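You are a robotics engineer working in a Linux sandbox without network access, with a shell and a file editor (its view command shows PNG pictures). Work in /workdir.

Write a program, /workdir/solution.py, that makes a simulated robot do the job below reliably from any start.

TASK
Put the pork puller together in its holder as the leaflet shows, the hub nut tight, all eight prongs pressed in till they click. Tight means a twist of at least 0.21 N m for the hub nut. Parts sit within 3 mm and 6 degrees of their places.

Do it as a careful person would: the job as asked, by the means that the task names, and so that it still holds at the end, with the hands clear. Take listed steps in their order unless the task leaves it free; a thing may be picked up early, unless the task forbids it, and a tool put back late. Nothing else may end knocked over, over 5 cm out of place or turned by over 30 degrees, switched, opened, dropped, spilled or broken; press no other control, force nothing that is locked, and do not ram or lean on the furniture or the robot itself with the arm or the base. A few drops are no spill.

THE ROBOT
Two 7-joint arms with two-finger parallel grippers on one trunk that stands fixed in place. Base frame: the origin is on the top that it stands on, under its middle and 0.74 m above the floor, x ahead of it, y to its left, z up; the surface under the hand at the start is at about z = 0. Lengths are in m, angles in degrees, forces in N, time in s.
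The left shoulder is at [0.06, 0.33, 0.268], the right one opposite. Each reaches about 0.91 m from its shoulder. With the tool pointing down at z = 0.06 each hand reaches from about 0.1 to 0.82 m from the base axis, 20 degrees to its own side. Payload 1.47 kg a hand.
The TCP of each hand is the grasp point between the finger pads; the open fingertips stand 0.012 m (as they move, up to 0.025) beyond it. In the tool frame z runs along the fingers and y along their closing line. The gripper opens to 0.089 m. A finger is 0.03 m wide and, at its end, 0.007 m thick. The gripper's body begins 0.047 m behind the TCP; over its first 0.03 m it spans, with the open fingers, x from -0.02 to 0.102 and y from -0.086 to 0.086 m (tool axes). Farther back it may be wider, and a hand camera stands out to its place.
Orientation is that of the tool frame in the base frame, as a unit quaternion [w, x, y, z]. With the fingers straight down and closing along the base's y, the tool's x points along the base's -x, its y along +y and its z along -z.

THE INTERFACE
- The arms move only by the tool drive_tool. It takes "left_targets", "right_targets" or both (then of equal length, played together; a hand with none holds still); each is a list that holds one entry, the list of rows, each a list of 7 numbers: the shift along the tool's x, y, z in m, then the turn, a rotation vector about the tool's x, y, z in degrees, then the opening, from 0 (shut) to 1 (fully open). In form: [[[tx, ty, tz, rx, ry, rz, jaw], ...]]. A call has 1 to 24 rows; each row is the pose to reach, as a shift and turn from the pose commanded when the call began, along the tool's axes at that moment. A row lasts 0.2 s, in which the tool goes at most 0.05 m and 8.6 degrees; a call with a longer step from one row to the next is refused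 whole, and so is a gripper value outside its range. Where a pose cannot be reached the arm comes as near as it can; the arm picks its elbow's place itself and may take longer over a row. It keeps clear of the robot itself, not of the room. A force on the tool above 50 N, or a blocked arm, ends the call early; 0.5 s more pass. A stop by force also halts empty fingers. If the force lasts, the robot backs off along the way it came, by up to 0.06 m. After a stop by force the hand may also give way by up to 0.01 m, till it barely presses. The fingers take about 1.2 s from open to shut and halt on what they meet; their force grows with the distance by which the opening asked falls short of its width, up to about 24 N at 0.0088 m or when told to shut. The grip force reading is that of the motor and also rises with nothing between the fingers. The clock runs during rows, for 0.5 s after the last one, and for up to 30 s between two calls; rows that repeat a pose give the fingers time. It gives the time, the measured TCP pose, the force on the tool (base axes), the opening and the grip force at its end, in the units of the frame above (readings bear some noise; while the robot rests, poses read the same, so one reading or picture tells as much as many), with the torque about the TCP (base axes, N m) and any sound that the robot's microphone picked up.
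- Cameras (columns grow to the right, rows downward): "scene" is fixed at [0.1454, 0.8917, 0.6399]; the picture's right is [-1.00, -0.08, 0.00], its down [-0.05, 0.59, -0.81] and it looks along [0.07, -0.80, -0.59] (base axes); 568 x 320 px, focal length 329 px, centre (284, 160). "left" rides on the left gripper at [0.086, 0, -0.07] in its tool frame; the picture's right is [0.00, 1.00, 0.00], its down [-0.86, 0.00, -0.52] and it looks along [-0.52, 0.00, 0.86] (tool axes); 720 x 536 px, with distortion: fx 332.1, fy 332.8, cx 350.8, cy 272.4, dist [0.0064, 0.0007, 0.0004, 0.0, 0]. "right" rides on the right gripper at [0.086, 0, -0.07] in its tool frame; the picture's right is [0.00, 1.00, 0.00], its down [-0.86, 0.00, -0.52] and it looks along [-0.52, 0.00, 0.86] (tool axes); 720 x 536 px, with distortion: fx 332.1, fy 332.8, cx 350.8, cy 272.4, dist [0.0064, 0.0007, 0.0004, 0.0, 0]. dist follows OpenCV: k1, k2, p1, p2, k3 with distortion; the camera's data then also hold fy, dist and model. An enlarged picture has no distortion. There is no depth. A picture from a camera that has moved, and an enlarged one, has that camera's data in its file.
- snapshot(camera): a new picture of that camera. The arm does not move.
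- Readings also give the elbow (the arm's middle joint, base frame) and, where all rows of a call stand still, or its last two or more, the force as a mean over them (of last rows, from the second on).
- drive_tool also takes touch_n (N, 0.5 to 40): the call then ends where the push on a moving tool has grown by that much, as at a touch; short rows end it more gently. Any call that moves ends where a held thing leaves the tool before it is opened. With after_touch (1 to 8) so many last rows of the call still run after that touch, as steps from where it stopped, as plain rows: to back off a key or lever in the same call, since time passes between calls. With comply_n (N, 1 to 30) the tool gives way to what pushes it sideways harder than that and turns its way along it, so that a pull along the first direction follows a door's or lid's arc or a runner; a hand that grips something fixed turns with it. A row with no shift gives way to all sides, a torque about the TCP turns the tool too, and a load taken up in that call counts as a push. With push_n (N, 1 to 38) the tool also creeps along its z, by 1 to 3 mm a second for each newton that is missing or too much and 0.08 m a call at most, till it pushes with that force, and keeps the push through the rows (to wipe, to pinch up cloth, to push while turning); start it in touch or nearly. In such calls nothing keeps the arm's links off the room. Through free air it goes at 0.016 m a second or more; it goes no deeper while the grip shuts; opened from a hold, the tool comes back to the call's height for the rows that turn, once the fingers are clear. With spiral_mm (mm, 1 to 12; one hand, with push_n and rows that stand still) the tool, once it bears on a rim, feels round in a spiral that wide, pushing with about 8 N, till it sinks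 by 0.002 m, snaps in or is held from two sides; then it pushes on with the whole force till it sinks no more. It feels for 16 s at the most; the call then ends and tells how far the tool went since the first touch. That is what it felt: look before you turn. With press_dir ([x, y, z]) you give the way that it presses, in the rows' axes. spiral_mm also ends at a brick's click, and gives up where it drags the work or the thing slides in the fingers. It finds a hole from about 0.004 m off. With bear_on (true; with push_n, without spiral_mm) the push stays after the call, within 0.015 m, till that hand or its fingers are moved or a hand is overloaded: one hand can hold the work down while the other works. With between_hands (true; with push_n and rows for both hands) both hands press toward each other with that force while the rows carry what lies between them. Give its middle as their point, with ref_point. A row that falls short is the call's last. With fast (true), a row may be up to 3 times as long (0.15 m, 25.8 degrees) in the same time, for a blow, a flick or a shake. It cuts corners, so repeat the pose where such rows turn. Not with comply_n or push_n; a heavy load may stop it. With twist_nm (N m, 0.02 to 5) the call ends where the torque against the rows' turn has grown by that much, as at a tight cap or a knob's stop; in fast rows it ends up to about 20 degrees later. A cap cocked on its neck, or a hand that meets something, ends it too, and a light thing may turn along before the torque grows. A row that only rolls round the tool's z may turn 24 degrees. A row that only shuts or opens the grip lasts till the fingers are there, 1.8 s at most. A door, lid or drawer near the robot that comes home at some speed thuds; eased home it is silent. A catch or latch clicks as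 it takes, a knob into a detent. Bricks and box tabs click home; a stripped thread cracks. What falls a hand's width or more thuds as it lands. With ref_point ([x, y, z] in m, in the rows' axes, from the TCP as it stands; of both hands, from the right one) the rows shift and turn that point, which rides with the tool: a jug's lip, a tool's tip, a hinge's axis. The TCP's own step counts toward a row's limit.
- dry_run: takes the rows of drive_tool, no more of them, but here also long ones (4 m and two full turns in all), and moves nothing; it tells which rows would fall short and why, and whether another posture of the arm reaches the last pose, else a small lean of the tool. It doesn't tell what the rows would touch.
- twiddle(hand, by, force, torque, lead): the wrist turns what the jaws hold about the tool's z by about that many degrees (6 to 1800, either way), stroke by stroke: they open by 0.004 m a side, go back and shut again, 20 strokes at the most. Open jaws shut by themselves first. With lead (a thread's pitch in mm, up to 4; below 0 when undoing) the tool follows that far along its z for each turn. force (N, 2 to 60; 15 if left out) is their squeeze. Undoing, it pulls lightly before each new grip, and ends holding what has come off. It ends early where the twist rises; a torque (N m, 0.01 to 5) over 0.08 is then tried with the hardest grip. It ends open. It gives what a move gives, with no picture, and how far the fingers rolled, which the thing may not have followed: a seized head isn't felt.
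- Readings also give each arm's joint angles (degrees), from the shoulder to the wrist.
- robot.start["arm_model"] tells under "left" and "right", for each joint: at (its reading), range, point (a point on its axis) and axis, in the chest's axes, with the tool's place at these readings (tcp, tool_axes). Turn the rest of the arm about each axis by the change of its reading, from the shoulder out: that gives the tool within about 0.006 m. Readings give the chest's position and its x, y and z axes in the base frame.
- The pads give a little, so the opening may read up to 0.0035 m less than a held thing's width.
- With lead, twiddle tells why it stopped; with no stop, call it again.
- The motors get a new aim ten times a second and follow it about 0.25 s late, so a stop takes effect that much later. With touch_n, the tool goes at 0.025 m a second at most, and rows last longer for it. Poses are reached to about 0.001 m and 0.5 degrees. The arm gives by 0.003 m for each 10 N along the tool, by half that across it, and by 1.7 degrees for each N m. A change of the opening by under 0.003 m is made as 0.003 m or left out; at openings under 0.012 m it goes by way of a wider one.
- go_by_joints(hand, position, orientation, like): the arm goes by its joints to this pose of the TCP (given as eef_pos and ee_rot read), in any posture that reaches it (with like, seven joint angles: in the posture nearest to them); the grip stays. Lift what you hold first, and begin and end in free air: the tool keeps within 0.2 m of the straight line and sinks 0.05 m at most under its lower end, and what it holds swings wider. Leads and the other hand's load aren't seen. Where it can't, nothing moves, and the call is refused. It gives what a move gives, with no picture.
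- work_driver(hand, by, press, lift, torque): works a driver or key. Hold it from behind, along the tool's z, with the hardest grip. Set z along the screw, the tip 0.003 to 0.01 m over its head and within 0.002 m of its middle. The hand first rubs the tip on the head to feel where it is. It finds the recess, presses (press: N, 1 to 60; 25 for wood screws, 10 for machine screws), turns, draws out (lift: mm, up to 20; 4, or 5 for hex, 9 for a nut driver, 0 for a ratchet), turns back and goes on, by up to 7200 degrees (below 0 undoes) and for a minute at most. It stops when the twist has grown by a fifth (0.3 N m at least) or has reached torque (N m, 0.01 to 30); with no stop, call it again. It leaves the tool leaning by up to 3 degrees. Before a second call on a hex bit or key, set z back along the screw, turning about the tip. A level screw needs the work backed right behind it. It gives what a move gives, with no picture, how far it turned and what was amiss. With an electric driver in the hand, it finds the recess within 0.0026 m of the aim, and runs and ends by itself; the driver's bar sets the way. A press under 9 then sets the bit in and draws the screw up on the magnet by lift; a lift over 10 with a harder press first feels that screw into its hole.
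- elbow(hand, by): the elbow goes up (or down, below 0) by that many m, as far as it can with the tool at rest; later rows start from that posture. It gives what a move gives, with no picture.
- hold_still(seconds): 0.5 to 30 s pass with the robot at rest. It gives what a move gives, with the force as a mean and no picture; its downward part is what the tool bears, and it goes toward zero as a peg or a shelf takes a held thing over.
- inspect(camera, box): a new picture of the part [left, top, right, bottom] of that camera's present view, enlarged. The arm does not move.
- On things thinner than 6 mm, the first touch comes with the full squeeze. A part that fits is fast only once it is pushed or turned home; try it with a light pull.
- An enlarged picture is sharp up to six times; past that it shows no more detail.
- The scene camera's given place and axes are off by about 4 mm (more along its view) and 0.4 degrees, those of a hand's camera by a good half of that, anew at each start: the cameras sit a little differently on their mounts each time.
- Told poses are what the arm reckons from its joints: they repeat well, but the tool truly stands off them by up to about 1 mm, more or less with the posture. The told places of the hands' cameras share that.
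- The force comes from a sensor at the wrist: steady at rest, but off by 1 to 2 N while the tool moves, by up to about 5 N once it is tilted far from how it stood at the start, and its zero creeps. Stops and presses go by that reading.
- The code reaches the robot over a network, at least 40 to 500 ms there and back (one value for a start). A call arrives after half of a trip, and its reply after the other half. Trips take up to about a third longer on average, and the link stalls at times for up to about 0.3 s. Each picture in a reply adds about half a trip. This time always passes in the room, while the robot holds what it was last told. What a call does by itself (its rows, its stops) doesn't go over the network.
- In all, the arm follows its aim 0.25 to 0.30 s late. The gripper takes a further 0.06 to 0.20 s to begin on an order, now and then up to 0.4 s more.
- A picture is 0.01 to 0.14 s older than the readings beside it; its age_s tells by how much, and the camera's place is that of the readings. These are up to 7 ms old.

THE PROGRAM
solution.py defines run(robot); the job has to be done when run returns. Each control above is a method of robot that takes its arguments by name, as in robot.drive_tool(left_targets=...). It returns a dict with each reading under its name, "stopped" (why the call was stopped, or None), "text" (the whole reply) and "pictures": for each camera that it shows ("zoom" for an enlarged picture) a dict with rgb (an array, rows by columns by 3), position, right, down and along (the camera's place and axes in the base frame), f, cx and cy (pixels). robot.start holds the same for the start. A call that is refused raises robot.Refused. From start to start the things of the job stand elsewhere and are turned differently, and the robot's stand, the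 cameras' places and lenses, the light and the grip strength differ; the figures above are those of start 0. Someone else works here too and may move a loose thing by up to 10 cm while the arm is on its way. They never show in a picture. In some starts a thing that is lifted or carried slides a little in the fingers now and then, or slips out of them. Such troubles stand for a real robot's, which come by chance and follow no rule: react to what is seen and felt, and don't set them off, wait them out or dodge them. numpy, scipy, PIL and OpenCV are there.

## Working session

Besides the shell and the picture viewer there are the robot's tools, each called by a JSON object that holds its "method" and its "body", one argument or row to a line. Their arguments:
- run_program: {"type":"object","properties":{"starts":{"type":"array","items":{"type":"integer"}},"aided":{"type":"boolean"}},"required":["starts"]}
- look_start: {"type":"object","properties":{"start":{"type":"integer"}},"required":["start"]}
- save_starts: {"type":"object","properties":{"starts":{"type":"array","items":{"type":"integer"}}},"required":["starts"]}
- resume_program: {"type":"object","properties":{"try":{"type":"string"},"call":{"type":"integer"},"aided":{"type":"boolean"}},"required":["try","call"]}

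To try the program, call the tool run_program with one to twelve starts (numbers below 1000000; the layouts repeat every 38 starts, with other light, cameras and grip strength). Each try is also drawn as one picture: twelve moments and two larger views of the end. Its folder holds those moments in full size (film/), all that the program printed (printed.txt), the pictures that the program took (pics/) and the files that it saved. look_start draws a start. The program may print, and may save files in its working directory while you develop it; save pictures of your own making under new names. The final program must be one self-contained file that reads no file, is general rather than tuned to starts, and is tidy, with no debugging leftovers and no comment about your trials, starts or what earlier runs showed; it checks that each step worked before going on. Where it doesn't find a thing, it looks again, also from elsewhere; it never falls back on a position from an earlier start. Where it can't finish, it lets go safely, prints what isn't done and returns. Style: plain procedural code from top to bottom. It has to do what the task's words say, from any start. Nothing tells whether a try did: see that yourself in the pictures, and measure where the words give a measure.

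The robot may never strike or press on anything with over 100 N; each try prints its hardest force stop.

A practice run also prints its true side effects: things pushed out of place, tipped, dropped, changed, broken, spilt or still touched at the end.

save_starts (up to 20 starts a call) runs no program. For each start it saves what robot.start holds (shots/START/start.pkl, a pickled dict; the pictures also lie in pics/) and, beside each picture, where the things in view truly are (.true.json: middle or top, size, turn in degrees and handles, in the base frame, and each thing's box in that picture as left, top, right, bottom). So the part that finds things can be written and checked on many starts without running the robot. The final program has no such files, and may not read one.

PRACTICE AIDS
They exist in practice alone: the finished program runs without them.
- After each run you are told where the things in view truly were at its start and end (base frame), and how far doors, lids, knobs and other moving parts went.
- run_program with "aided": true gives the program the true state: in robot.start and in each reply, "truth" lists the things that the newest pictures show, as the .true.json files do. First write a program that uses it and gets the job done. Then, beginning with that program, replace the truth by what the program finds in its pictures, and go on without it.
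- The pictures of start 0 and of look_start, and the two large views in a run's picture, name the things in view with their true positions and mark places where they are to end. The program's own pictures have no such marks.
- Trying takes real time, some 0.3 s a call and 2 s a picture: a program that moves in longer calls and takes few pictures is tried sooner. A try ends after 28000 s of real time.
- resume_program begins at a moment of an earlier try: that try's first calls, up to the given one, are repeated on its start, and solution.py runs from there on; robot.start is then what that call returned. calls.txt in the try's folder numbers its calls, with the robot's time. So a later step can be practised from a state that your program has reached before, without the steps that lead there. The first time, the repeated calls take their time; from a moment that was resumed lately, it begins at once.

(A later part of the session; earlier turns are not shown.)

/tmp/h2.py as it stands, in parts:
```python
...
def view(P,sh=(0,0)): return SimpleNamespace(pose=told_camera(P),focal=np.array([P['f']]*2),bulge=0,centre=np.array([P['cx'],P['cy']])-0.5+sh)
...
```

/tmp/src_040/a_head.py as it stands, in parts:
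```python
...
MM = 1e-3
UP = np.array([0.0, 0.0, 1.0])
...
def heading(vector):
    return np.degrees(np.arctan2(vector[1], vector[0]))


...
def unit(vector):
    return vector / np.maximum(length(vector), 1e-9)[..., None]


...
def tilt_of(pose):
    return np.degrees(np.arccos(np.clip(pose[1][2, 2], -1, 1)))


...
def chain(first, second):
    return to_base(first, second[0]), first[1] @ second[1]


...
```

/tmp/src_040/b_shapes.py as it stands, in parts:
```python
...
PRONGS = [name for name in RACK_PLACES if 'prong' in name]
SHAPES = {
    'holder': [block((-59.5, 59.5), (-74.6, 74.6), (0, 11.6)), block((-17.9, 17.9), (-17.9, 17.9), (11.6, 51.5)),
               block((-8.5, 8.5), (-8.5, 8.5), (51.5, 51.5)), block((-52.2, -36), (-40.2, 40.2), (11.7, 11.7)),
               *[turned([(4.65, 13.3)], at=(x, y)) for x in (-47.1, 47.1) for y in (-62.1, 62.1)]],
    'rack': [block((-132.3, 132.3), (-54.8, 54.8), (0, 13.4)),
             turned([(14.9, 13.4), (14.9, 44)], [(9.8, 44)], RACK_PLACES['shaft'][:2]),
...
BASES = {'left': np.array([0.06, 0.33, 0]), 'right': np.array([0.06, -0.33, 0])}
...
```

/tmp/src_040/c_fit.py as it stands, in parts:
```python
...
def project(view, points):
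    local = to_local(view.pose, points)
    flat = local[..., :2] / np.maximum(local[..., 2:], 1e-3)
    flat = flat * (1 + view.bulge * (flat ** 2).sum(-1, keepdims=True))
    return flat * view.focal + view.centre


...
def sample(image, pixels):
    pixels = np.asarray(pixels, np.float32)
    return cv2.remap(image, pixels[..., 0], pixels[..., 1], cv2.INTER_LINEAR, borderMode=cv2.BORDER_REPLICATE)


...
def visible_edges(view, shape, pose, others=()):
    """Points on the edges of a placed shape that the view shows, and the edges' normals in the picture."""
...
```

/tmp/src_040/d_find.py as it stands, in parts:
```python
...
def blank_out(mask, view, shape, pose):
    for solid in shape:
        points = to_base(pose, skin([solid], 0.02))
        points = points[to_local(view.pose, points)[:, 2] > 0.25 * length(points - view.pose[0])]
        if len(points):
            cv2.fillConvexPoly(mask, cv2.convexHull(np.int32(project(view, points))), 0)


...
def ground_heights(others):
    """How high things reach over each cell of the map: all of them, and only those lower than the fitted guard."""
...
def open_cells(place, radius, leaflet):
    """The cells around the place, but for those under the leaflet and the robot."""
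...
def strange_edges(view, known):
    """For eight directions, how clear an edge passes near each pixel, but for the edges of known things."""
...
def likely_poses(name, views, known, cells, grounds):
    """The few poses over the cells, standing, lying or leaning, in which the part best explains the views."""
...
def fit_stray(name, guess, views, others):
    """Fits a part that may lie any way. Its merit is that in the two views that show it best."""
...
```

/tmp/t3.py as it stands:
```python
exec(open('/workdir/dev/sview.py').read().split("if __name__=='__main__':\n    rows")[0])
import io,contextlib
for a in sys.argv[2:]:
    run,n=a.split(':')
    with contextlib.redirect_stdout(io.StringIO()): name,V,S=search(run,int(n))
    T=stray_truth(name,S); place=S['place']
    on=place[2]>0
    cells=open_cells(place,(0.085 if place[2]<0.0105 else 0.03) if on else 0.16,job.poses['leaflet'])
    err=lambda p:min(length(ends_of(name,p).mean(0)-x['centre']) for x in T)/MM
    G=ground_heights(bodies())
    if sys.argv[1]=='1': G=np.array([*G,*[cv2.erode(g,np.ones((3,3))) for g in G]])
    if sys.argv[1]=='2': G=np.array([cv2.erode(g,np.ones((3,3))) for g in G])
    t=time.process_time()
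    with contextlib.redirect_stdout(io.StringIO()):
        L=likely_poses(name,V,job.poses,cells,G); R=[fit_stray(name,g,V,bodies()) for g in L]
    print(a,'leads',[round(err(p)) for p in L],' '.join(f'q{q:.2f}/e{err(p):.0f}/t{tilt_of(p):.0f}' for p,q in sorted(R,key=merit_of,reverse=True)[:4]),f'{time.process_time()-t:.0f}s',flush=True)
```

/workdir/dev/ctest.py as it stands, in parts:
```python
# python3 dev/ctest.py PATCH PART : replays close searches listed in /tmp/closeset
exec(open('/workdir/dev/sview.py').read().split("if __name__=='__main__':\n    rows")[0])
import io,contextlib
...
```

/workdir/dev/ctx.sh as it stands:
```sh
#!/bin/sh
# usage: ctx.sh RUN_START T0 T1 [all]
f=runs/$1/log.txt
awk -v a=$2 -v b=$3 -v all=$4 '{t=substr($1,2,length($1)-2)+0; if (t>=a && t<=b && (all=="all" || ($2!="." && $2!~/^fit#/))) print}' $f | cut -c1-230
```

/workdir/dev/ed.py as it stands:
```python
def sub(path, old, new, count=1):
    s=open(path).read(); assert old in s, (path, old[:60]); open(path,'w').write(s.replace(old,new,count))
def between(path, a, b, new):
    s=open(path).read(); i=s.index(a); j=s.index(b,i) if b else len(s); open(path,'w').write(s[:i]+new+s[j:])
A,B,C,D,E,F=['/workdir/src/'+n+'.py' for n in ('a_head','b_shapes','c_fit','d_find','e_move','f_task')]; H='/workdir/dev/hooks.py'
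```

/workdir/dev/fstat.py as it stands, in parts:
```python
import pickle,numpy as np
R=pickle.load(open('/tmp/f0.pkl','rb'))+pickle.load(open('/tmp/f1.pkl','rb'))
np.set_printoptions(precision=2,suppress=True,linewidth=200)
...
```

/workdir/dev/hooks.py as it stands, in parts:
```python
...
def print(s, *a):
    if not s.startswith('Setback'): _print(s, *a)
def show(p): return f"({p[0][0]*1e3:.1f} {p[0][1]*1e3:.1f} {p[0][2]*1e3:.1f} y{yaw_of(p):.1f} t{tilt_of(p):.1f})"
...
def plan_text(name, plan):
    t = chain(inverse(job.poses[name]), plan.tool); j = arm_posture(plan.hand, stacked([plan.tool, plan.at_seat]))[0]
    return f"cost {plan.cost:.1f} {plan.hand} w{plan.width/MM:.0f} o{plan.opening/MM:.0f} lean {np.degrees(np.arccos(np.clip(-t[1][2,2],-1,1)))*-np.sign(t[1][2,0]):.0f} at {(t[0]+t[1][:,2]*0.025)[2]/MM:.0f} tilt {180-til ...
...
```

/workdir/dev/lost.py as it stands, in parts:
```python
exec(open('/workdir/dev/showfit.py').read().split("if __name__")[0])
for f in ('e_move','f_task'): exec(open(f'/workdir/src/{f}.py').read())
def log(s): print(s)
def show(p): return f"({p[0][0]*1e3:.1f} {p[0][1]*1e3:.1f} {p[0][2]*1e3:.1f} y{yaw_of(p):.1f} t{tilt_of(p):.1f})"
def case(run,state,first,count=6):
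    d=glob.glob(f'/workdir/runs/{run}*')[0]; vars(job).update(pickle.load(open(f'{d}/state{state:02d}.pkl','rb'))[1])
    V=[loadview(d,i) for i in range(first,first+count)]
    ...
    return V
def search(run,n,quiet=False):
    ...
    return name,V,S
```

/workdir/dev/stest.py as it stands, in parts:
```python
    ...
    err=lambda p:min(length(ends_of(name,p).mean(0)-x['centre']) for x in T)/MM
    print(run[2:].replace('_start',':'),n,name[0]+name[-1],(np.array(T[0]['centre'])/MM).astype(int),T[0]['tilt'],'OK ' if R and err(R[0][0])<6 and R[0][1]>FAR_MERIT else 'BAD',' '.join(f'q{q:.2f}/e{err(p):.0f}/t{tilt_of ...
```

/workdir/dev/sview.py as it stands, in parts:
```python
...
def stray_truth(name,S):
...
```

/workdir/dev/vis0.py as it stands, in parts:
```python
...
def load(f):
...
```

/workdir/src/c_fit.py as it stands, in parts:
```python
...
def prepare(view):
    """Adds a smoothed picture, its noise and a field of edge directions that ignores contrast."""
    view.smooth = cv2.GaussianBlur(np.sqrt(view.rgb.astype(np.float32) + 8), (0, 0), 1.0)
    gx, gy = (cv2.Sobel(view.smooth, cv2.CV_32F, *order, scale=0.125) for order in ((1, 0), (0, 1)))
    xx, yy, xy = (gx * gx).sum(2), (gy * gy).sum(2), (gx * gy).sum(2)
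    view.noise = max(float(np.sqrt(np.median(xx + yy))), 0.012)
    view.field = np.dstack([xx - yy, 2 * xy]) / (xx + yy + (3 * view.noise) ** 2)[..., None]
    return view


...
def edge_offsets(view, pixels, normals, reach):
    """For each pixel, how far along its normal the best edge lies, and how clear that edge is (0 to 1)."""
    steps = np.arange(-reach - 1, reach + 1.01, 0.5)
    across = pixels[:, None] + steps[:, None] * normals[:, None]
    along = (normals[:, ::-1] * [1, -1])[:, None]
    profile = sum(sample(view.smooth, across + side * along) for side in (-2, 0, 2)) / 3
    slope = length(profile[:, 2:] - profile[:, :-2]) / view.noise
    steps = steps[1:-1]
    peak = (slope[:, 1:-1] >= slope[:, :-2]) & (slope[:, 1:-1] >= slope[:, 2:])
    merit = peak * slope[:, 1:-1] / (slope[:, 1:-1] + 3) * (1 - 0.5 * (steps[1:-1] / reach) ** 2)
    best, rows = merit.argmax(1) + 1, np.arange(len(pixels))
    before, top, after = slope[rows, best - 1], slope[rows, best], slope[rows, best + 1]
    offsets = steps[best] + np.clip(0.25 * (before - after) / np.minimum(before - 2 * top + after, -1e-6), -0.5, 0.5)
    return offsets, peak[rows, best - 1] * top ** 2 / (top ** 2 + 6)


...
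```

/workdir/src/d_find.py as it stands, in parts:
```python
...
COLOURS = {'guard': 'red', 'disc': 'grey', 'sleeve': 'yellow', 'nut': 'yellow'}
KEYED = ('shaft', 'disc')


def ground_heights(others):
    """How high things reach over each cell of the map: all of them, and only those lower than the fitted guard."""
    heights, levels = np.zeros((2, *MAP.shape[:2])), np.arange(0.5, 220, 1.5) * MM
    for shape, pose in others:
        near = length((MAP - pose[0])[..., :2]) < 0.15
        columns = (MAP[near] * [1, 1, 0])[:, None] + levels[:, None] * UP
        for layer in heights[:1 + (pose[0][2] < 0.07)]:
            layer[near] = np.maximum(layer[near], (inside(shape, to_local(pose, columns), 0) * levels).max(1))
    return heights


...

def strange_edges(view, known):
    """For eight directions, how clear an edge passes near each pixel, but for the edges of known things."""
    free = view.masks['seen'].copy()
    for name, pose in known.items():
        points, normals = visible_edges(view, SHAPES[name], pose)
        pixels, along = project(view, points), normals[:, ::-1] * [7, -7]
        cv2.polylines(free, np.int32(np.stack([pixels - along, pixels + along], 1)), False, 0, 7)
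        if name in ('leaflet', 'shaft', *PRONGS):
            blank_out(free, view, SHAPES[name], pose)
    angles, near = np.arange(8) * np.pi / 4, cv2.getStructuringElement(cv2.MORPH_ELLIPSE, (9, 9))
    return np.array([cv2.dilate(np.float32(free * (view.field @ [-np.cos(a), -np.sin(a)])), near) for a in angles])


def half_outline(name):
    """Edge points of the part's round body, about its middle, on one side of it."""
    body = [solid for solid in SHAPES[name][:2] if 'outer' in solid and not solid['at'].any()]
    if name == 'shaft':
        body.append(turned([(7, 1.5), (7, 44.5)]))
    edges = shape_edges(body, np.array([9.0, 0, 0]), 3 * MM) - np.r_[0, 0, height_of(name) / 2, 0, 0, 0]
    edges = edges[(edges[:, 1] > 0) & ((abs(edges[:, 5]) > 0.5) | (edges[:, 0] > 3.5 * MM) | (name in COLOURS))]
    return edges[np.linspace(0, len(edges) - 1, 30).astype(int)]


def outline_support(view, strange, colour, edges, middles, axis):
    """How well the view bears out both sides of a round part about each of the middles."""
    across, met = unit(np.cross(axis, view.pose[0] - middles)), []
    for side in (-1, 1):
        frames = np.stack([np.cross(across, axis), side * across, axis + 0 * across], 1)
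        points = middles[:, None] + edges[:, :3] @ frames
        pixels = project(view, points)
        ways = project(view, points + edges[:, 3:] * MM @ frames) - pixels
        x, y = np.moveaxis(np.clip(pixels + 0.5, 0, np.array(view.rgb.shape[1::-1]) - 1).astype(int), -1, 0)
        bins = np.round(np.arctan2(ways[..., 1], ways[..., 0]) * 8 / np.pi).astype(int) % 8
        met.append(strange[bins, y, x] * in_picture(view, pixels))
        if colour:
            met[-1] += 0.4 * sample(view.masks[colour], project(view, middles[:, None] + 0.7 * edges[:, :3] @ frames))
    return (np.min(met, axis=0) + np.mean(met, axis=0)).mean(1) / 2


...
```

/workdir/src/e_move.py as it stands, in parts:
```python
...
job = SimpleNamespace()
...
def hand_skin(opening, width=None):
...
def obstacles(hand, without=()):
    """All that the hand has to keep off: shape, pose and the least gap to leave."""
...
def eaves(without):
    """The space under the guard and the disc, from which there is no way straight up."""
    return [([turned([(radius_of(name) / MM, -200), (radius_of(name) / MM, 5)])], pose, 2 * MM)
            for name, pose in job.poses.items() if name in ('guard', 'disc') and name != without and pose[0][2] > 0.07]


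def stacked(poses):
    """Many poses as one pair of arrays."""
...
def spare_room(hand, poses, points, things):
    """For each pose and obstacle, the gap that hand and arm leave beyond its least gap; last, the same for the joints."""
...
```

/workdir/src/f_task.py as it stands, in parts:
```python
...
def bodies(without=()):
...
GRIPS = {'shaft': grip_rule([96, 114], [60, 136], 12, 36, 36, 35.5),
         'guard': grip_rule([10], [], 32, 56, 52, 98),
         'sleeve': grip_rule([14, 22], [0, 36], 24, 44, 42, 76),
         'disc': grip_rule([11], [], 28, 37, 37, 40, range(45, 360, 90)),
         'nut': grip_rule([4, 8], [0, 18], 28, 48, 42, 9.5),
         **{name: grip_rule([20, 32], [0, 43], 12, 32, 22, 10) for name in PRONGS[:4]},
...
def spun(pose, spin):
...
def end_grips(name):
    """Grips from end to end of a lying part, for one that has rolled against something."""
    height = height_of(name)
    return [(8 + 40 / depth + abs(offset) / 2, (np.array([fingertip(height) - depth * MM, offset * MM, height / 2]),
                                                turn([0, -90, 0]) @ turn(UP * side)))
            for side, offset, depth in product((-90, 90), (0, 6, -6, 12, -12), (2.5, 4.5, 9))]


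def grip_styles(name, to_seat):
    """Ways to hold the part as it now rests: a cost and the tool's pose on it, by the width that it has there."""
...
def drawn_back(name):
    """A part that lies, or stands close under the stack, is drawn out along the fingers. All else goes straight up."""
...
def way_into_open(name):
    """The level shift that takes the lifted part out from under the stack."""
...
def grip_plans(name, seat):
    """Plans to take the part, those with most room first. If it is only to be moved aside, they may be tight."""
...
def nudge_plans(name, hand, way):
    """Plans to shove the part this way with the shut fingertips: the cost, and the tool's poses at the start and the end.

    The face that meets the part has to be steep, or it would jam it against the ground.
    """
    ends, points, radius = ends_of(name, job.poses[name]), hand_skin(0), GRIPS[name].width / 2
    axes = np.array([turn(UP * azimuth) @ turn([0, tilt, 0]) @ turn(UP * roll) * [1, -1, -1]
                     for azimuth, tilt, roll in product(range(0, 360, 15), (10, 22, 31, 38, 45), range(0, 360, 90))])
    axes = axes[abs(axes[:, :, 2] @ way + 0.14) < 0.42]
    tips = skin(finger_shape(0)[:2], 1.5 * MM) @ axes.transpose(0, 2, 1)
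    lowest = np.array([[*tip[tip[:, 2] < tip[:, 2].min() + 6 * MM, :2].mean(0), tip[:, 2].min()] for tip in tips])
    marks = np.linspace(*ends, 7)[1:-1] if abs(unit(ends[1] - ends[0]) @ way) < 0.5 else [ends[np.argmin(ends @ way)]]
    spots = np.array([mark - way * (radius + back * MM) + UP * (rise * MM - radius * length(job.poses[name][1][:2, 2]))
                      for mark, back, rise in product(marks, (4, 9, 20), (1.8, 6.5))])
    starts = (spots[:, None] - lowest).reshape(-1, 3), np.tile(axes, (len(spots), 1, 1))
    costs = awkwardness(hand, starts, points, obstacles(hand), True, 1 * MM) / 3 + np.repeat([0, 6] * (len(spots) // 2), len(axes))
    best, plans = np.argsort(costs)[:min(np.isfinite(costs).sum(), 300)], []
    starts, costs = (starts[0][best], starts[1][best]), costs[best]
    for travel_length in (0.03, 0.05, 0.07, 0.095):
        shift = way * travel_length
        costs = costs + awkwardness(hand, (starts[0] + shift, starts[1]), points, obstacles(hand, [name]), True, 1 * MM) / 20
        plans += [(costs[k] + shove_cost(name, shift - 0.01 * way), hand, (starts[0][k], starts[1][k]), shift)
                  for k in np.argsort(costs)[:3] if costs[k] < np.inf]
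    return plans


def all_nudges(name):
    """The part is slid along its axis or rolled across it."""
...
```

```bash
cd /workdir; python3 - <<'E'
import pickle
R=pickle.load(open('/tmp/f0.pkl','rb'))+pickle.load(open('/tmp/f1.pkl','rb'))
print([(r[0],r[1],r[2],round(r[3],2),round(r[4],2),round(float(r[5]),1)) for r in R if r[3]>0.28 and r[5]>1])
exec(open('dev/ed.py').read())
sub(C,'''    """Adds a smoothed picture, its noise and a field of edge directions that ignores contrast."""''',
'''    """Adds a smoothed picture, its noise and a field of edge directions that ignores contrast.

    Edges count by their sharpness, which tells outlines from shadows and from the gleam on metal.
    """''')
sub(C,'''    view.field = np.dstack([xx - yy, 2 * xy]) / (xx + yy + (3 * view.noise) ** 2)[..., None]
''','''    fine = sum((slope * (slope - cv2.GaussianBlur(slope, (0, 0), 2.5))).sum(2) for slope in (gx, gy))
    view.sharpness = np.clip(2.5 * fine / (xx + yy + 1e-9), 0, 1)
    view.field = np.dstack([xx - yy, 2 * xy]) * (view.sharpness / (xx + yy + (3 * view.noise) ** 2))[..., None]
''')
sub(C,'''    peak = (slope[:, 1:-1] >= slope[:, :-2]) & (slope[:, 1:-1] >= slope[:, 2:])
''','''    peak = (slope[:, 1:-1] >= np.maximum(slope[:, :-2], slope[:, 2:])) * sample(view.sharpness, across[:, 2:-2])
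''')
between(D,'def strange_edges','def half_outline','''def strange_edges(view, known):
    """For eight directions, how clear an edge passes near each pixel, but for the edges of known things.

    Given twice: for a part low down, which the stack may hide, and for one on the stack.
    """
    free, solids = view.masks['seen'].copy(), [(SHAPES[name], pose) for name, pose in known.items()]
    covers = [(SHAPES[name], pose) for name, pose in known.items() if name in ('guard', 'disc') and pose[0][2] > STACK]
    for name, pose in known.items():
        points, normals = visible_edges(view, SHAPES[name], pose, covers)
        pixels, along = project(view, points), normals[:, ::-1] * [7, -7]
        cv2.polylines(free, np.int32(np.stack([pixels - along, pixels + along], 1)), False, 0, 7)
        if name in ('leaflet', *PRONGS) or (name == 'shaft' and len(covers) < 2):
            blank_out(free, view, SHAPES[name], pose)
    low = free.copy()
    for shape, pose in covers:
        blank_out(low, view, shape, pose)
    angles, near = np.arange(8) * np.pi / 4, cv2.getStructuringElement(cv2.MORPH_ELLIPSE, (9, 9))
    return np.array([[cv2.dilate(np.float32(mask * (view.field @ [-np.cos(a), -np.sin(a)])), near) for a in angles]
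                     for mask in (low, free)])


''')
sub(D,"    free, solids = view.masks['seen'].copy(), [(SHAPES[name], pose) for name, pose in known.items()]\n","    free = view.masks['seen'].copy()\n")
sub(D,"met.append(strange[bins, y, x] *","met.append(strange[(middles[:, 2:] > STACK).astype(int), bins, y, x] *")
sub(D,"KEYED = ('shaft', 'disc')\n","KEYED = ('shaft', 'disc')\nSTACK = 0.07\n")
sub(D,"(pose[0][2] < 0.07)","(pose[0][2] < STACK)")
sub(E,"and pose[0][2] > 0.07]","and pose[0][2] > STACK]")
E
C="044_start290:9 044_start290:11 044_start285:12 044_start285:15 044_start268:3 044_start268:4"
(python3 /tmp/t3.py 0 $C > /tmp/o0 &  python3 /tmp/t3.py 1 $C > /tmp/o1; wait);  cat /tmp/o0; echo; cat /tmp/o1
```

```text
[('232', '009', 'holder', 0.37, 0.41, 1.5), ('257', '003', 'holder', 0.72, 0.76, 2.0), ('257', '005', 'holder', 0.76, 0.77, 1.4), ('268', '131', 'short prong', 0.63, 0.6, 1.3), ('268', '314', 'long prong', 0.49, 0.45, 1.5), ('282', '001', 'holder', 0.83, 0.76, 3.4), ('293', '308', 'long prong', 0.36, 0.25, 8.0), ('293', '344', 'long prong', 0.36, 0.4, 1.3), ('293', '392', 'long prong', 0.48, 0.47, 6.5), ('299', '001', 'holder', 0.58, 0.81, 3.7), ('299', '003', 'holder', 0.46, 0.71, 4.2), ('299', '013', 'rack+', 0.45, 0.43, 1.1), ('299', '091', 'short prong', 0.53, 0.52, 1.3), ('299', '158', 'rack+', 0.34, 0.34, 1.1), ('299', '336', 'long prong', 0.46, 0.46, 1.3), ('299', '405', 'long prong', 0.61, 0.57, 2.1), ('229', '003', 'holder', 0.51, 0.71, 2.7), ('233', '015', 'shaft', 0.51, 0.5, 1.4), ('233', '172', 'long prong', 0.43, 0.39, 1.7), ('238', '003', 'holder', 0.41, 0.64, 4.8), ('264', '003', 'holder', 0.67, 0.71, 1.6), ('272', '009', 'holder', 0.62, 0.69, 2.2), ('272', '236', 'long prong', 0.42, 0.37, 5.7), ('272', '240', 'long prong', 0.37, 0.42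, 4.6), ('285', '114', 'short prong', 0.52, 0.54, 1.3), ('285', '314', 'long prong', 0.47, 0.46, 1.3), ('296', '254', 'long prong', 0.39, 0.38, 1.8)]
044_start290:9 leads [6, 71, 7, 72, 3, 82, 28, 70] q0.27/e5/t85 q0.26/e2/t89 q0.24/e5/t95 q0.19/e19/t93 5s
044_start290:11 leads [3, 3, 7, 17, 63, 17, 33, 69] q0.53/e2/t89 q0.36/e3/t91 q0.30/e2/t80 q0.27/e15/t80 5s
044_start285:12 leads [3, 4, 13, 13, 24, 17, 8, 11] q0.36/e2/t92 q0.35/e2/t91 q0.31/e22/t77 q0.26/e13/t97 6s
044_start285:15 leads [3, 4, 11, 11, 139, 25, 155, 123] q0.38/e2/t89 q0.35/e3/t90 q0.34/e3/t86 q0.29/e21/t84 7s
044_start268:3 leads [144, 3, 5, 144, 12, 11, 7, 10] q0.51/e1/t89 q0.42/e4/t86 q0.23/e3/t93 q0.19/e7/t84 6s
044_start268:4 leads [2, 12, 6, 3, 8, 7, 28, 17] q0.57/e2/t89 q0.56/e2/t90 q0.41/e3/t95 q0.27/e2/t91 5s

044_start290:9 leads [3, 6, 71, 8, 9, 72, 82, 71] q0.27/e5/t85 q0.24/e3/t90 q0.20/e8/t81 q0.16/e10/t85 7s
044_start290:11 leads [3, 3, 7, 17, 63, 73, 17, 33] q0.53/e2/t89 q0.36/e3/t91 q0.30/e2/t80 q0.27/e15/t80 6s
044_start285:12 leads [3, 12, 8, 6, 13, 24, 8, 18] q0.35/e2/t91 q0.31/e22/t77 q0.29/e7/t88 q0.27/e2/t88 8s
044_start285:15 leads [3, 4, 11, 16, 10, 139, 25, 155] q0.38/e2/t89 q0.34/e3/t86 q0.32/e12/t89 q0.29/e21/t84 8s
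044_start268:3 leads [144, 3, 5, 144, 12, 11, 7, 10] q0.51/e1/t89 q0.42/e4/t86 q0.23/e3/t93 q0.19/e7/t84 8s
044_start268:4 leads [2, 12, 6, 3, 8, 7, 28, 17] q0.57/e2/t89 q0.56/e2/t90 q0.41/e3/t95 q0.27/e2/t91 6s
```

```bash
cd /workdir; cat dev/p3.py; sh dev/ctx.sh 044_start300 0 9999 | grep -v "travel\|   lead\|   stray" | awk '/DROP short prong 1/,/OUTCOME/' | cut -c1-150 | head -30
```

```text
exec(open('/workdir/dev/lost.py').read())
import re
h=open('/workdir/dev/hooks.py').read(); exec(h[h.index('def plan_text'):h.index('def log_plan')])
def cases(prefix):
    "every true find of a stray part: run, name, poses"
    for d in sorted(glob.glob(f'/workdir/runs/{prefix}*')):
        L=open(d+'/log.txt').read().split('\n'); sn=None; strays=[]; st=None
        for l in L:
            m=re.search(r'\] search(\d+) ',l)
            if m: sn=int(m[1]); strays=[]
            m=re.search(r'=== (.*) state(\d+)',l)
            if m: st=int(m[2])
            m=re.search(r'stray \((\S+) (\S+) (\S+) y\S+ t\S+\) mid \[.*?\] axis \[(.*?)\] q \[(.*?)\]',l)
            if m: strays.append((np.sort(np.array(m[5].split(),float))[-2:].mean(),np.array([m[1],m[2],m[3]],float)*MM,unit(np.array(m[4].split(),float))))
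            m=re.search(r'truth found (.*): mine-true \[(.*?)\]',l)
            if m and np.linalg.norm(np.array(m[2].split(),float))<6:
                _,p,a=max(strays,key=lambda s:s[0]); S=pickle.load(open(f'{d}/search{sn:02d}.pkl','rb'))
                state=pickle.load(open(f'{d}/state{st:02d}.pkl','rb'))[1]
                state['poses']=dict(S['poses']); state['poses'][m[1]]=(p,turn(UP*heading(a))@turn([0,np.degrees(np.arccos(a[2])),0]))
                state['lost']={m[1]:None}; state['mishaps']=[]; state['held']=None
                yield d.split('/')[-1][9:]+'@'+l[1:l.index(']')],m[1],state
if __name__=='__main__':
  for k,(run,name,st) in enumerate(cases(sys.argv[1])):
    if len(sys.argv)>2 and k%2!=int(sys.argv[2]): continue
    vars(job).update(st); t=time.time(); out=''
    for seat in (seat_of(name),None):
        P=grip_plans(name,seat); out+=f' | {len(P)} '+(plan_text(name,P[0]) if P else '')
    mid=ends_of(name,job.poses[name]).mean(0)
    print(run,name[0]+name[-1],(mid/MM).astype(int),f't{tilt_of(job.poses[name]):.0f} r{length((mid-job.poses["holder"][0])[:2])/MM:.0f}',out,f'{time.time()-t:.0f}s',flush=True)
[894] DROP short prong 1 at row 10 of 16 (317.1 -233.3 232.1 y33.8 t170.2)
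[896] SETBACK the short prong 1 slipped out of the fingers
[901] === short prong 1 state09 call 331
[915] search07 short prong 1 round [ 296.99 -271.53    0.  ] views [72, 73, 74] truth [(array([ 265., -376.,    6.]), 90, 81.0)]
[932] search08 short prong 1 round [ 291.19 -382.17    7.14] views [75, 76, 77] truth [(array([ 265., -376.,    6.]), 90, 81.0)]
[932]    truth found short prong 1: mine-true [-2.   -2.13 -0.36] yaw 81.0/81.0 tilt 90.0/90
[932] no plan of 0
[932] no plan of 0
[932] SETBACK no way to reach the short prong 1
[951] === short prong 1 state10 call 345
[951] no plan of 0
[951] no plan of 0
[951] SETBACK no way to reach the short prong 1
[967] === short prong 1 state11 call 346
[967] no plan of 0
[967] no plan of 0
[967] SETBACK no way to reach the short prong 1
[983] === short prong 1 state12 call 347
[983] no plan of 0
[983] no plan of 0
[983] SETBACK no way to reach the short prong 1
[998] === short prong 1 state13 call 348
[998] no plan of 0
[998] no plan of 0
[998] SETBACK no way to reach the short prong 1
[1013] === short prong 1 state14 call 349
[1013] no plan of 0
[1013] no plan of 0
[1013] SETBACK no way to reach the short prong 1
[1029] === short prong 1 state15 call 350
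```

```bash
cd /workdir; cat > /tmp/t7.py <<'E'
exec(open('/workdir/dev/p3.py').read().split("def cases")[0])
st=pickle.load(open('/workdir/runs/044_start300/state10.pkl','rb'))[1]; vars(job).update(st)
name='short prong 1'; print({k:show(v) for k,v in job.poses.items()}, job.poses[name][1][:,2])
names=['table','wall','ownbase','mast','idle']+[k for k in job.poses if k!=name]+['joints']
here=job.poses[name]
print('out',way_into_open(name), drawn_back(name))
for hand in BASES:
  for width,grips in grip_styles(name,False).items():
    spins=np.array(GRIPS[name].spins)+round(heading(here[1][2]))
    picks=[chain(part,tool) for (_,tool),part in product(grips,[spun(here,s) for s in spins])]
    P=stacked(picks); ok=P[1][:,2,2]<-0.05; P=P[0][ok],P[1][ok]
    room=spare_room(hand,P,hand_skin(width+7*MM,width),obstacles(hand,[name]))
    tot=np.minimum(room,0).sum(1)
    for k in np.argsort(-tot)[:4]: print(hand,round(width/MM),f'tilt {180-tilt_of((0,P[1][k])):.0f}',P[1][k][:,0],{n:round(float(v)/MM,1) for n,v in zip(names,room[k]) if v<0.001})
print(len(all_nudges(name)))
E
python3 /tmp/t7.py
```

```text
{'holder': '(269.6 -201.5 0.0 y0.1 t0.0)', 'leaflet': '(455.1 -243.6 0.0 y-99.3 t33.0)', 'rack': '(218.5 -509.3 0.0 y-98.7 t0.0)', 'short prong 2': '(187.2 -515.4 15.0 y-98.7 t0.0)', 'short prong 3': '(179.9 -562.9 15.0 y-98.7 t0.0)', 'short prong 4': '(172.6 -610.5 15.0 y-98.7 t0.0)', 'long prong 1': '(253.9 -476.9 15.0 y-98.7 t0.0)', 'long prong 2': '(246.7 -524.5 15.0 y-98.7 t0.0)', 'long prong 3': '(239.4 -572.0 15.0 y-98.7 t0.0)', 'long prong 4': '(232.1 -619.6 15.0 y-98.7 t0.0)', 'shaft': '(269.9 -201.6 15.8 y0.1 t0.1)', 'guard': '(269.6 -201.5 74.0 y0.1 t0.0)', 'sleeve': '(270.5 -201.5 96.0 y0.1 t0.0)', 'disc': '(270.5 -201.5 132.0 y0.2 t0.0)', 'nut': '(269.9 -201.8 155.6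 y0.0 t0.0)', 'short prong 1': '(290.7 -382.5 5.6 y81.0 t90.0)'} [-0.99  0.16  0.  ]
out [-0. -0.  0.] True
left 12 tilt 15 [ 0.99 -0.17 -0.03] {'table': -2.0, 'rack': -2.0}
left 12 tilt 15 [ 0.99 -0.15  0.03] {'table': -2.0, 'rack': -2.0}
left 12 tilt 15 [ 0.99 -0.15  0.03] {'table': -2.0, 'rack': -2.0}
left 12 tilt 15 [ 0.99 -0.15  0.03] {'table': -2.0, 'rack': -2.0}
left 56 tilt 15 [-0.15 -0.95  0.26] {'table': 0.1, 'rack': -2.0}
left 56 tilt 15 [-0.15 -0.95  0.26] {'idle': 0.9, 'rack': -2.0}
left 56 tilt 15 [-0.15 -0.95  0.26] {'table': -0.2, 'idle': 0.6, 'rack': -2.0}
left 56 tilt 15 [-0.15 -0.95  0.26] {'table': -1.4, 'rack': -2.0}
right 12 tilt 2 [ 0.99 -0.16 -0.03] {'rack': -2.0}
right 12 tilt 45 [ 0.7  -0.11 -0.71] {'rack': -2.0}
right 12 tilt 16 [ 0.95 -0.15 -0.28] {'rack': -2.0}
right 12 tilt 16 [-0.95  0.15 -0.28] {'rack': -2.0, 'joints': 0.7}
right 56 tilt 15 [0.15 0.95 0.26] {'rack': -2.0}
right 56 tilt 15 [0.15 0.95 0.26] {'table': 0.1, 'rack': -2.0}
right 56 tilt 15 [0.15 0.95 0.26] {'table': -0.2, 'rack': -2.0}
right 56 tilt 15 [0.15 0.95 0.26] {'table': -1.4, 'rack': -2.0}
0
```

```bash
cd /workdir; python3 - <<'E'
exec(open('dev/ed.py').read())
sub(F,"product((-90, 90), (0, 6, -6, 12, -12), (2.5, 4.5, 9))","product((-90, 90), (0, 6, -6, 11, -11, 14, -14), (2.5, 4.5, 9))")
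sub(F,"""    marks = np.linspace(*ends, 7)[1:-1] if abs(unit(ends[1] - ends[0]) @ way) < 0.5 else [ends[np.argmin(ends @ way)]]
""","""    marks = np.linspace(*ends, 7)[1:-1]
    if abs(unit(ends[1] - ends[0]) @ way) > 0.5:
        marks = ends[np.argmin(ends @ way)] + np.outer([0, 6, -6], np.cross(way, UP)) * MM
""")
E
cat > /tmp/t8.py <<'E'
exec(open('/workdir/dev/p3.py').read().split("def cases")[0])
import io,contextlib
def rep(name):
    t=time.process_time(); P=grip_plans(name,None); print(name,len(P),plan_text(name,P[0]) if P else '',f'{time.process_time()-t:.0f}s')
    t=time.process_time(); N=all_nudges(name); print('   nudges',len(N),[(round(n[0]),n[1][0],(n[3]/MM).round()[:2]) for n in N[:3]],f'{time.process_time()-t:.0f}s')
st=pickle.load(open('/workdir/runs/044_start300/state10.pkl','rb'))[1]; vars(job).update(st); rep('short prong 1')
exec(open('/workdir/dev/sview.py').read().split("if __name__=='__main__':\n    rows")[0].split('\n',2)[2])
for run,n in (('044_start290',11),('044_start268',4),('044_start285',15)):
    with contextlib.redirect_stdout(io.StringIO()):
        name,V,S=search(run,n); c=np.array(stray_truth(name,S)[0]['centre'])
        R=[fit_stray(name,g,V,bodies()) for g in likely_poses(name,V,job.poses,open_cells(c,0.03,job.poses['leaflet']),ground_heights(bodies()))[:4]]
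    job.poses[name]=max(R,key=merit_of)[0]; job.lost={name:None}; job.held=None; rep(name)
E
python3 /tmp/t8.py
```

```text
short prong 1 0  1s
   nudges 12 [(-13, 'r', array([ 94., -15.])), (-13, 'r', array([ 94., -15.])), (-12, 'r', array([ 94., -15.]))] 19s
long prong 2 0  3s
   nudges 0 [] 29s
short prong 1 0  1s
   nudges 6 [(73, 'r', array([-14.,  27.])), (73, 'r', array([-14.,  27.])), (73, 'l', array([-14.,  27.]))] 20s
long prong 2 6 cost 54.9 right w12 o19 lean 135 at 25 tilt 46 2s
   nudges 31 [(34, 'l', array([-27.,  42.])), (34, 'r', array([-27.,  42.])), (35, 'r', array([-27.,  42.]))] 27s
```

```bash
cd /workdir; sh dev/ctx.sh 044_start293 0 9999 | grep -v "travel\|   lead\|   stray\|depth\|push\|=== " | awk '/DROP long prong 1/,/OUTCOME/' | cut -c1-170; echo; sh dev/ctx.sh 044_start300 0 9999 | grep -v "travel\|   lead\|   stray\|depth\|push\|=== " | awk '/DROP long prong 2/,/OUTCOME/' | cut -c1-170; echo;  sh dev/ctx.sh 044_start279 0 9999 | grep -v "travel\|   lead\|   stray\|depth\|push\|=== " | awk '/DROP short prong 3/,/OUTCOME/' | cut -c1-170
```

```text
[1081] DROP long prong 1 at row 18 of 22 (327.5 148.1 259.6 y44.9 t179.6)
[1082] SETBACK the long prong 1 slipped out of the fingers
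[1102] search07 long prong 1 round [318.36 109.23   0.  ] views [103, 104, 105] truth [(array([386., 102.,   6.]), 90, 67.0)]
[1119] search08 long prong 1 round [350.48 116.97   5.64] views [106, 107, 108] truth [(array([386., 102.,   6.]), 90, 67.0)]
[1119]    truth found long prong 1: mine-true [ 0.33 -0.04 -0.36] yaw -112.7/67.0 tilt 90.0/90
[1119] no plan of 0
[1132] plan long prong 1 aside cost 23.3 left w12 o32 lean -74 at 36 tilt 16 no 7 of 282
[1151]    truth gripped long prong 1: mine-true [ 0.89 -0.73 -0.07] yaw -30.5/67.0 tilt 90.1/90
[1156]    slide [0.25 0.01 0.01] [0.09 0.12 0.  ] q0.64
[1156] aside long prong 1 to (460.0 -40.0 0.0 y-120.0 t0.0) axis [0. 0. 1.] lift 0.0
[1161]    ! stopped in row 15 (left hand): the held thing left the tool; the commanded pose is now the measured one
[1161] SETBACK the long prong 1 slipped out of the fingers
[1189] search09 long prong 1 round [460. -40.   0.] views [112, 113, 114] truth [(array([467.,  41.,   6.]), 90, 106.0)]
[1209] search10 long prong 1 round [429.95  30.64   5.64] views [115, 116, 117] truth [(array([467.,  41.,   6.]), 90, 106.0)]
[1209]    truth found long prong 1: mine-true [ 0.64 -0.38 -0.36] yaw 106.0/106.0 tilt 90.0/90
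[1209] no plan of 0
[1209] plan long prong 1 aside cost 26.5 left w12 o32 lean -106 at 43 tilt 16 no 0 of 668
[1233] SETBACK the long prong 1 is not where it was
[1248] search11 long prong 1 round [435.51  25.18   0.  ] views [120, 121, 122] truth [(array([467.,  41.,   6.]), 90, 106.0)]
[1263] search12 long prong 1 round [430.12  30.42   5.66] views [123, 124, 125] truth [(array([467.,  41.,   6.]), 90, 106.0)]
[1263]    truth found long prong 1: mine-true [ 0.64 -0.17 -0.36] yaw -74.2/106.0 tilt 90.0/90
[1263] no plan of 0
[1278] plan long prong 1 aside cost 28.2 right w12 o32 lean -92 at 9 tilt 2 no 0 of 688
[1300]    truth gripped long prong 1: mine-true [ 0.59 -1.22 -0.16] yaw 16.4/106.0 tilt 90.2/90
[1304]    ! stopped in row 2 (right hand): the held thing left the tool; the commanded pose is now the measured one
[1312] SETBACK the long prong 1 slipped out of the fingers
[1332] search13 long prong 1 round [430.03  29.31   0.  ] views [128, 129, 130] truth [(array([430.,  26.,   6.]), 90, 110.0)]
[1347] search14 long prong 1 round [466.89  35.56   5.65] views [131, 132, 133] truth [(array([430.,  26.,   6.]), 90, 110.0)]
[1347]    truth found long prong 1: mine-true [ 0.3  -0.22 -0.36] yaw 110.5/110.0 tilt 90.0/90
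[1347] no plan of 0
[1360] plan long prong 1 aside cost 22.8 right w12 o32 lean -92 at 37 tilt 2 no 0 of 936
[1380]    truth gripped long prong 1: mine-true [ 0.47 -0.95  0.04] yaw 24.5/110.0 tilt 90.4/90
[1385]    slide [0.04 0.67 0.2 ] [0.37 0.04 0.  ] q0.55
[1385] aside long prong 1 to (463.6 -118.8 6.1 y5.3 t90.0) axis [-0.09  1.    0.  ] lift 0.5
[1396] no plan of 0
[1396] plan long prong 1 aside cost 9.1 right w12 o32 lean -45 at 26 tilt 45 no 0 of 1346
[1411] SETBACK the long prong 1 lies the other way round
[1414] no plan of 0
[1414] plan long prong 1 aside cost 7.8 right w12 o32 lean -45 at 26 tilt 44 no 0 of 1538
[1431]    truth gripped long prong 1: mine-true [-1.2  13.45  0.82] yaw 59.5/-174.0 tilt 89.5/90
[1435]    slide [ 0.35  0.15 -0.05] [ 0.01 -0.4   0.  ] q0.29
[1435] aside long prong 1 to (460.0 -80.0 0.0 y-90.0 t0.0) axis [0. 0. 1.] lift 0.0
[1447] plan long prong 1 seat cost 12.2 right w12 o32 lean -0 at 30 tilt 0 no 0 of 1428
[1461]    truth gripped long prong 1: mine-true [ 4.8  -2.64 -0.26] yaw -90.0/35.0 tilt 0.0/180
[1466]    slide [0.15 0.32 0.25] [ 0.24  0.04 -0.  ] q0.33
[1470]    slide [1.23 0.68 1.21] [-0.19  0.12 -0.  ] q0.35
[1470]    truth above long prong 1: mine-true [3.24 1.44 1.31] yaw -30.1/95.0 tilt 0.1/180
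[1502]    slide [ 1.4  -0.07  2.  ] [-0.13  0.19 -0.  ] q0.36
[1502]    truth above long prong 1: mine-true [ 2.6  -0.01  3.03] yaw -30.0/101.0 tilt 0.8/177
[1536]    slide [0.41 0.34 0.46] [-0.11  0.14 -0.  ] q0.42
[1536]    truth above long prong 1: mine-true [ 3.03 -0.44  3.19] yaw -30.6/101.0 tilt 0.7/177
[1568] aside long prong 1 to (460.0 -80.0 0.0 y0.0 t0.0) axis [0. 0. 1.] lift 0.0
[1578] SETBACK the long prong 1 does not go in
[1588] plan long prong 1 seat cost 14.4 left w12 o32 lean -0 at 30 tilt 0 no 0 of 1428
[1599] SETBACK the long prong 1 is not where it was
[1620] search15 long prong 1 round [460. -80.   0.] views [149, 150, 151] truth [(array([ 446., -125.,    6.]), 90, 166.0)]
[1635] search16 long prong 1 round [455.81 -88.79   5.64] views [152, 153, 154] truth [(array([ 446., -125.,    6.]), 90, 166.0)]
[1635]    truth found long prong 1: mine-true [-0.68 -0.33 -0.35] yaw -14.0/166.0 tilt 90.0/90
[1635] no plan of 0
[1635] plan long prong 1 aside cost 12.9 right w12 o32 lean -45 at 26 tilt 45 no 0 of 1326
[1660]    truth gripped long prong 1: mine-true [-0.71 -6.86 -0.66] yaw -37.0/166.0 tilt 89.8/90
[1665]    slide [ 0.19  0.8  -0.07] [ 0.15 -0.29  0.  ] q0.45
[1665] aside long prong 1 to (420.0 -240.0 0.0 y-105.0 t0.0) axis [0. 0. 1.] lift 0.0
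[1675] plan long prong 1 seat cost 11.6 right w12 o32 lean -0 at 30 tilt 0 no 0 of 1178
[1693]    truth gripped long prong 1: mine-true [ 0.54 -1.45  0.49] yaw -105.0/-161.0 tilt 0.0/0
[1697]    slide [0.25 0.38 0.31] [-0.17 -0.19 -0.  ] q0.67
[1703]    slide [ 0.25  0.28 -0.06] [-0.02 -0.17 -0.  ] q0.63
[1703]    truth above long prong 1: mine-true [ 0.98 -0.49  0.94] yaw -15.1/-71.0 tilt 0.2/0
[1709]    ! heard: snap
[1711]    upright [-1.51 -1.11  0.  ]
[1715] OUTCOME long prong 1 ok

[1617] DROP long prong 2 at row 16 of 30 (334.4 -295.9 299.6 y6.8 t179.6)
[1618] SETBACK the long prong 2 slipped out of the fingers
[1637] search15 long prong 2 round [ 320.14 -333.3     0.  ] views [133, 134, 135] truth [(array([ 277., -286.,    6.]), 90, -80.0)]
[1656] search16 long prong 2 round [ 238.29 -294.52    5.64] views [136, 137, 138] truth [(array([ 277., -286.,    6.]), 90, -80.0)]
[1656]    truth found long prong 2: mine-true [-0.32 -4.09 -0.36] yaw 99.6/-80.0 tilt 90.0/90
[1656] no plan of 0
[1656] no plan of 0
[1656] nudge long prong 2 cost 20.5 right from (340.8 -282.6 35.3 y-90.0 t142.0) by [-69.01 -11.71   0.  ]
[1693] SETBACK the long prong 2 is not where it was
[1698] TIME LIMIT
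[1710] end real 2788s cpu 411s

[771] DROP short prong 3 at row 17 of 21 (206.9 -138.3 221.1 y42.9 t179.8)
[772] SETBACK the short prong 3 slipped out of the fingers
[791] search03 short prong 3 round [ 217.9 -176.6    0. ] views [71, 72, 73] truth [(array([ 238., -150.,  143.]), 90, -125.0)]
[804] search04 short prong 3 round [ 260.04 -167.26  143.76] views [74, 75, 76] truth [(array([ 238., -150.,  143.]), 90, -125.0)]
[804]    truth found short prong 3: mine-true [-0.09  0.06  0.7 ] yaw -40.1/-125.0 tilt 89.5/90
[804] no plan of 0
[804] plan short prong 3 aside cost 26.5 right w12 o32 lean 106 at 7 tilt 22 no 0 of 266
[829] SETBACK the fingers did not close on the short prong 3
[833] no plan of 0
[843] plan short prong 3 aside cost 28.8 left w12 o32 lean 106 at 7 tilt 16 no 0 of 322
[852] SETBACK the short prong 3 needs another grip
[856] no plan of 0
[856] plan short prong 3 aside cost 31.3 left w12 o32 lean 106 at 7 tilt 22 no 0 of 183
[880] SETBACK the fingers did not close on the short prong 3
[883] no plan of 0
[895] plan short prong 3 aside cost 39.2 right w12 o32 lean 135 at 10 tilt 60 no 7 of 202
[925] SETBACK the fingers did not close on the short prong 3
[928] no plan of 0
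[928] plan short prong 3 aside cost 40.2 right w12 o32 lean -92 at 1 tilt 2 no 0 of 157
[937] SETBACK the short prong 3 needs another grip
[941] no plan of 0
[941] plan short prong 3 aside cost 44.0 right w12 o32 lean -92 at -6 tilt 2 no 0 of 48
[954]    truth gripped short prong 3: mine-true [-1.11  0.38  0.63] yaw -23.9/69.0 tilt 89.5/90
[959]    slide [ 0.39 -0.45  0.95] [ 0.2   0.25 -0.  ] q0.68
[959] aside short prong 3 to (272.4 115.5 5.6 y-80.8 t90.0) axis [ 0.99  0.16 -0.  ] lift 0.0
[977] no plan of 0
[992] plan short prong 3 aside cost 7.3 left w12 o32 lean -45 at 19 tilt 45 no 0 of 972
[1006]    truth gripped short prong 3: mine-true [ 1.04 -0.21 -0.14] yaw 3.4/-81.0 tilt 90.2/90
[1010]    slide [ 0.03  1.   -0.08] [0.05 0.17 0.  ] q0.54
[1010] aside short prong 3 to (300.0 120.0 0.0 y75.0 t0.0) axis [0. 0. 1.] lift 0.0
[1036] plan short prong 3 seat cost 18.9 right w12 o32 lean -0 at 20 tilt 0 no 0 of 1312
[1059]    truth gripped short prong 3: mine-true [-0.87 -0.52  0.37] yaw 75.0/179.0 tilt 0.0/0
[1064]    slide [ 0.33 -0.59 -0.12] [ 0.06 -0.09  0.  ] q0.62
[1069]    slide [-0.11  0.12 -0.14] [-0.02 -0.21  0.  ] q0.62
[1069]    truth above short prong 3: mine-true [-1.06 -0.51  0.51] yaw 44.9/149.0 tilt 0.2/0
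[1080]    ! heard: snap
[1082]    upright [-0.23 -0.75  0.  ]
[1086] OUTCOME short prong 3 ok
```

```bash
cd /workdir; sh dev/ctx.sh 044_start279 815 829 all | cut -c1-200;  sh dev/ctx.sh 044_start279 868 880 all | cut -c1-200; sh dev/ctx.sh 044_start293 1405 1432 all | grep fit# | cut -c1-200;  sh dev/ctx.sh 044_start293 1225 1233 all | grep fit# | cut -c1-200
```

```text
[815]       . r n11 (259.7 -195.5 232.7 y-32.7 t157.9) err [ 0.59  0.57 -0.36] [-0.01 -0.08  0.05] F[-0.7 -0.6  0.2] o31.7 J[  6 -53   5 159  26  76  37] 
[815]    fit#176 v77 short prong 3 (261.1 -167.9 143.6 y-45.2 t89.8) moved [ 0.78 -1.15  0.18] q0.73
[815]    fit#177 v77 short prong 3 (219.4 -136.9 144.1 y-38.9 t90.6) moved [ 3.18 -2.47  0.25] q0.49
[817]       . r n1 (259.8 -197.1 232.9 y-32.7 t157.9) err [-0.    0.06 -0.33] [ 0.18  0.17 -0.12] F[-0.8 -0.4  0.1] o31.7 J[  6 -53   4 159  26  76  37] 
[820]       . r n3 (256.8 -173.1 166.0 y-32.7 t158.2) err [-0.3  -0.59 -0.08] [-0.15 -0.1  -0.13] F[-0.9 -0.2  0. ] o31.7 J[ 10 -49  10 167  33  62  36] 
[820]    fit#178 v78 short prong 3 (261.3 -168.2 143.8 y-46.0 t89.8) moved [ 0.27 -0.26  0.12] q0.79
[820]    fit#179 v78 short prong 3 (219.5 -137.0 144.0 y-39.9 t90.4) moved [ 3.03 -2.37  0.12] q0.57
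[826]       . r n1 (255.4 -175.4 177.4 y-32.7 t158.2) err [ 0.17 -0.41 -0.27] [-0.04 -0.49 -0.2 ] F[-0.8 -0.6 -0.2] o31.9 J[ 10 -51  10 167  32  65  37] 
[829]       . r n2 (260.5 -197.0 234.1 y-32.4 t158.2) err [0.7  0.16 0.87] [-0.18  0.08  0.28] F[-1.1 -0.2 -0.1] o31.9 J[  6 -53   4 158  26  76  37] 
[829] SETBACK the fingers did not close on the short prong 3
[869]       . l n3 (257.7 -167.2 165.5 y-28.6 t158.9) err [-0.13 -0.29 -0.86] [-0.39 -0.15 -0.03] F[-0.5  0.1 -0.5] o32.3 J[ 53  36  23  78 -13  90  46] 
[869]    fit#184 v81 short prong 3 (262.4 -162.9 143.6 y151.7 t90.3) moved [ 0.69 -0.7  -0.35] q0.72
[869]    fit#185 v81 short prong 3 (218.3 -134.5 143.1 y154.2 t89.8) moved [ 3.03 -1.87 -0.17] q0.56
[871]       . l n1 (258.5 -167.7 165.9 y-28.3 t158.5) err [-0.05 -0.06 -0.11] [-0.04 -0.15  0.17] F[-0.8 -0.4 -0.5] o32.3 J[ 53  36  23  77 -13  90  46] 
[876]       . l n1 (255.7 -169.8 177.9 y-28.4 t158.9) err [-0.45 -0.27 -0.05] [-0.29 -0.21  0.09] F[-0.3 -0.7 -0.4] o31.9 J[ 53  35  23  76 -13  92  47] 
[880]       . l n2 (262.3 -190.9 233.8 y-28.3 t158.4) err [ 0.54 -0.02  0.05] [0.07 0.16 0.23] F[-0.4 -0.3 -0.3] o31.9 J[ 57  42  22  56 -14 105  45] 
[880] SETBACK the fingers did not close on the short prong 3
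[1406]    fit#343 v138 long prong 1 (462.6 -105.2 5.7 y-16.6 t89.9) moved [-2.21  0.24 -0.14] q0.24
[1406]    fit#344 v138 long prong 1 (454.6 -28.5 6.1 y65.8 t89.4) moved [ 0.15 -0.81  0.24] q0.36
[1423]    fit#345 v139 long prong 1 (455.1 -26.6 6.1 y68.6 t89.3) moved [0.51 1.89 0.07] q0.34
[1423]    fit#346 v139 long prong 1 (462.7 -104.6 7.5 y75.3 t90.9) moved [ 0.03 -0.35  0.38] q0.28
[1429]    fit#347 v140 long prong 1 (454.7 -26.8 6.5 y59.5 t89.5) moved [-0.35 -0.17  0.35] q0.46
[1429]    fit#348 v140 long prong 1 (462.7 -104.0 7.3 y65.9 t90.6) moved [-0.04  0.4   0.18] q0.40
[1228]    fit#310 v119 long prong 1 (436.0 22.8 5.7 y22.4 t90.1) moved [ 0.5  -2.38  0.11] q0.16
[1228]    fit#311 v119 long prong 1 (506.2 49.7 5.7 y-166.9 t90.0) moved [-3.67  1.87  0.1 ] q0.14
```

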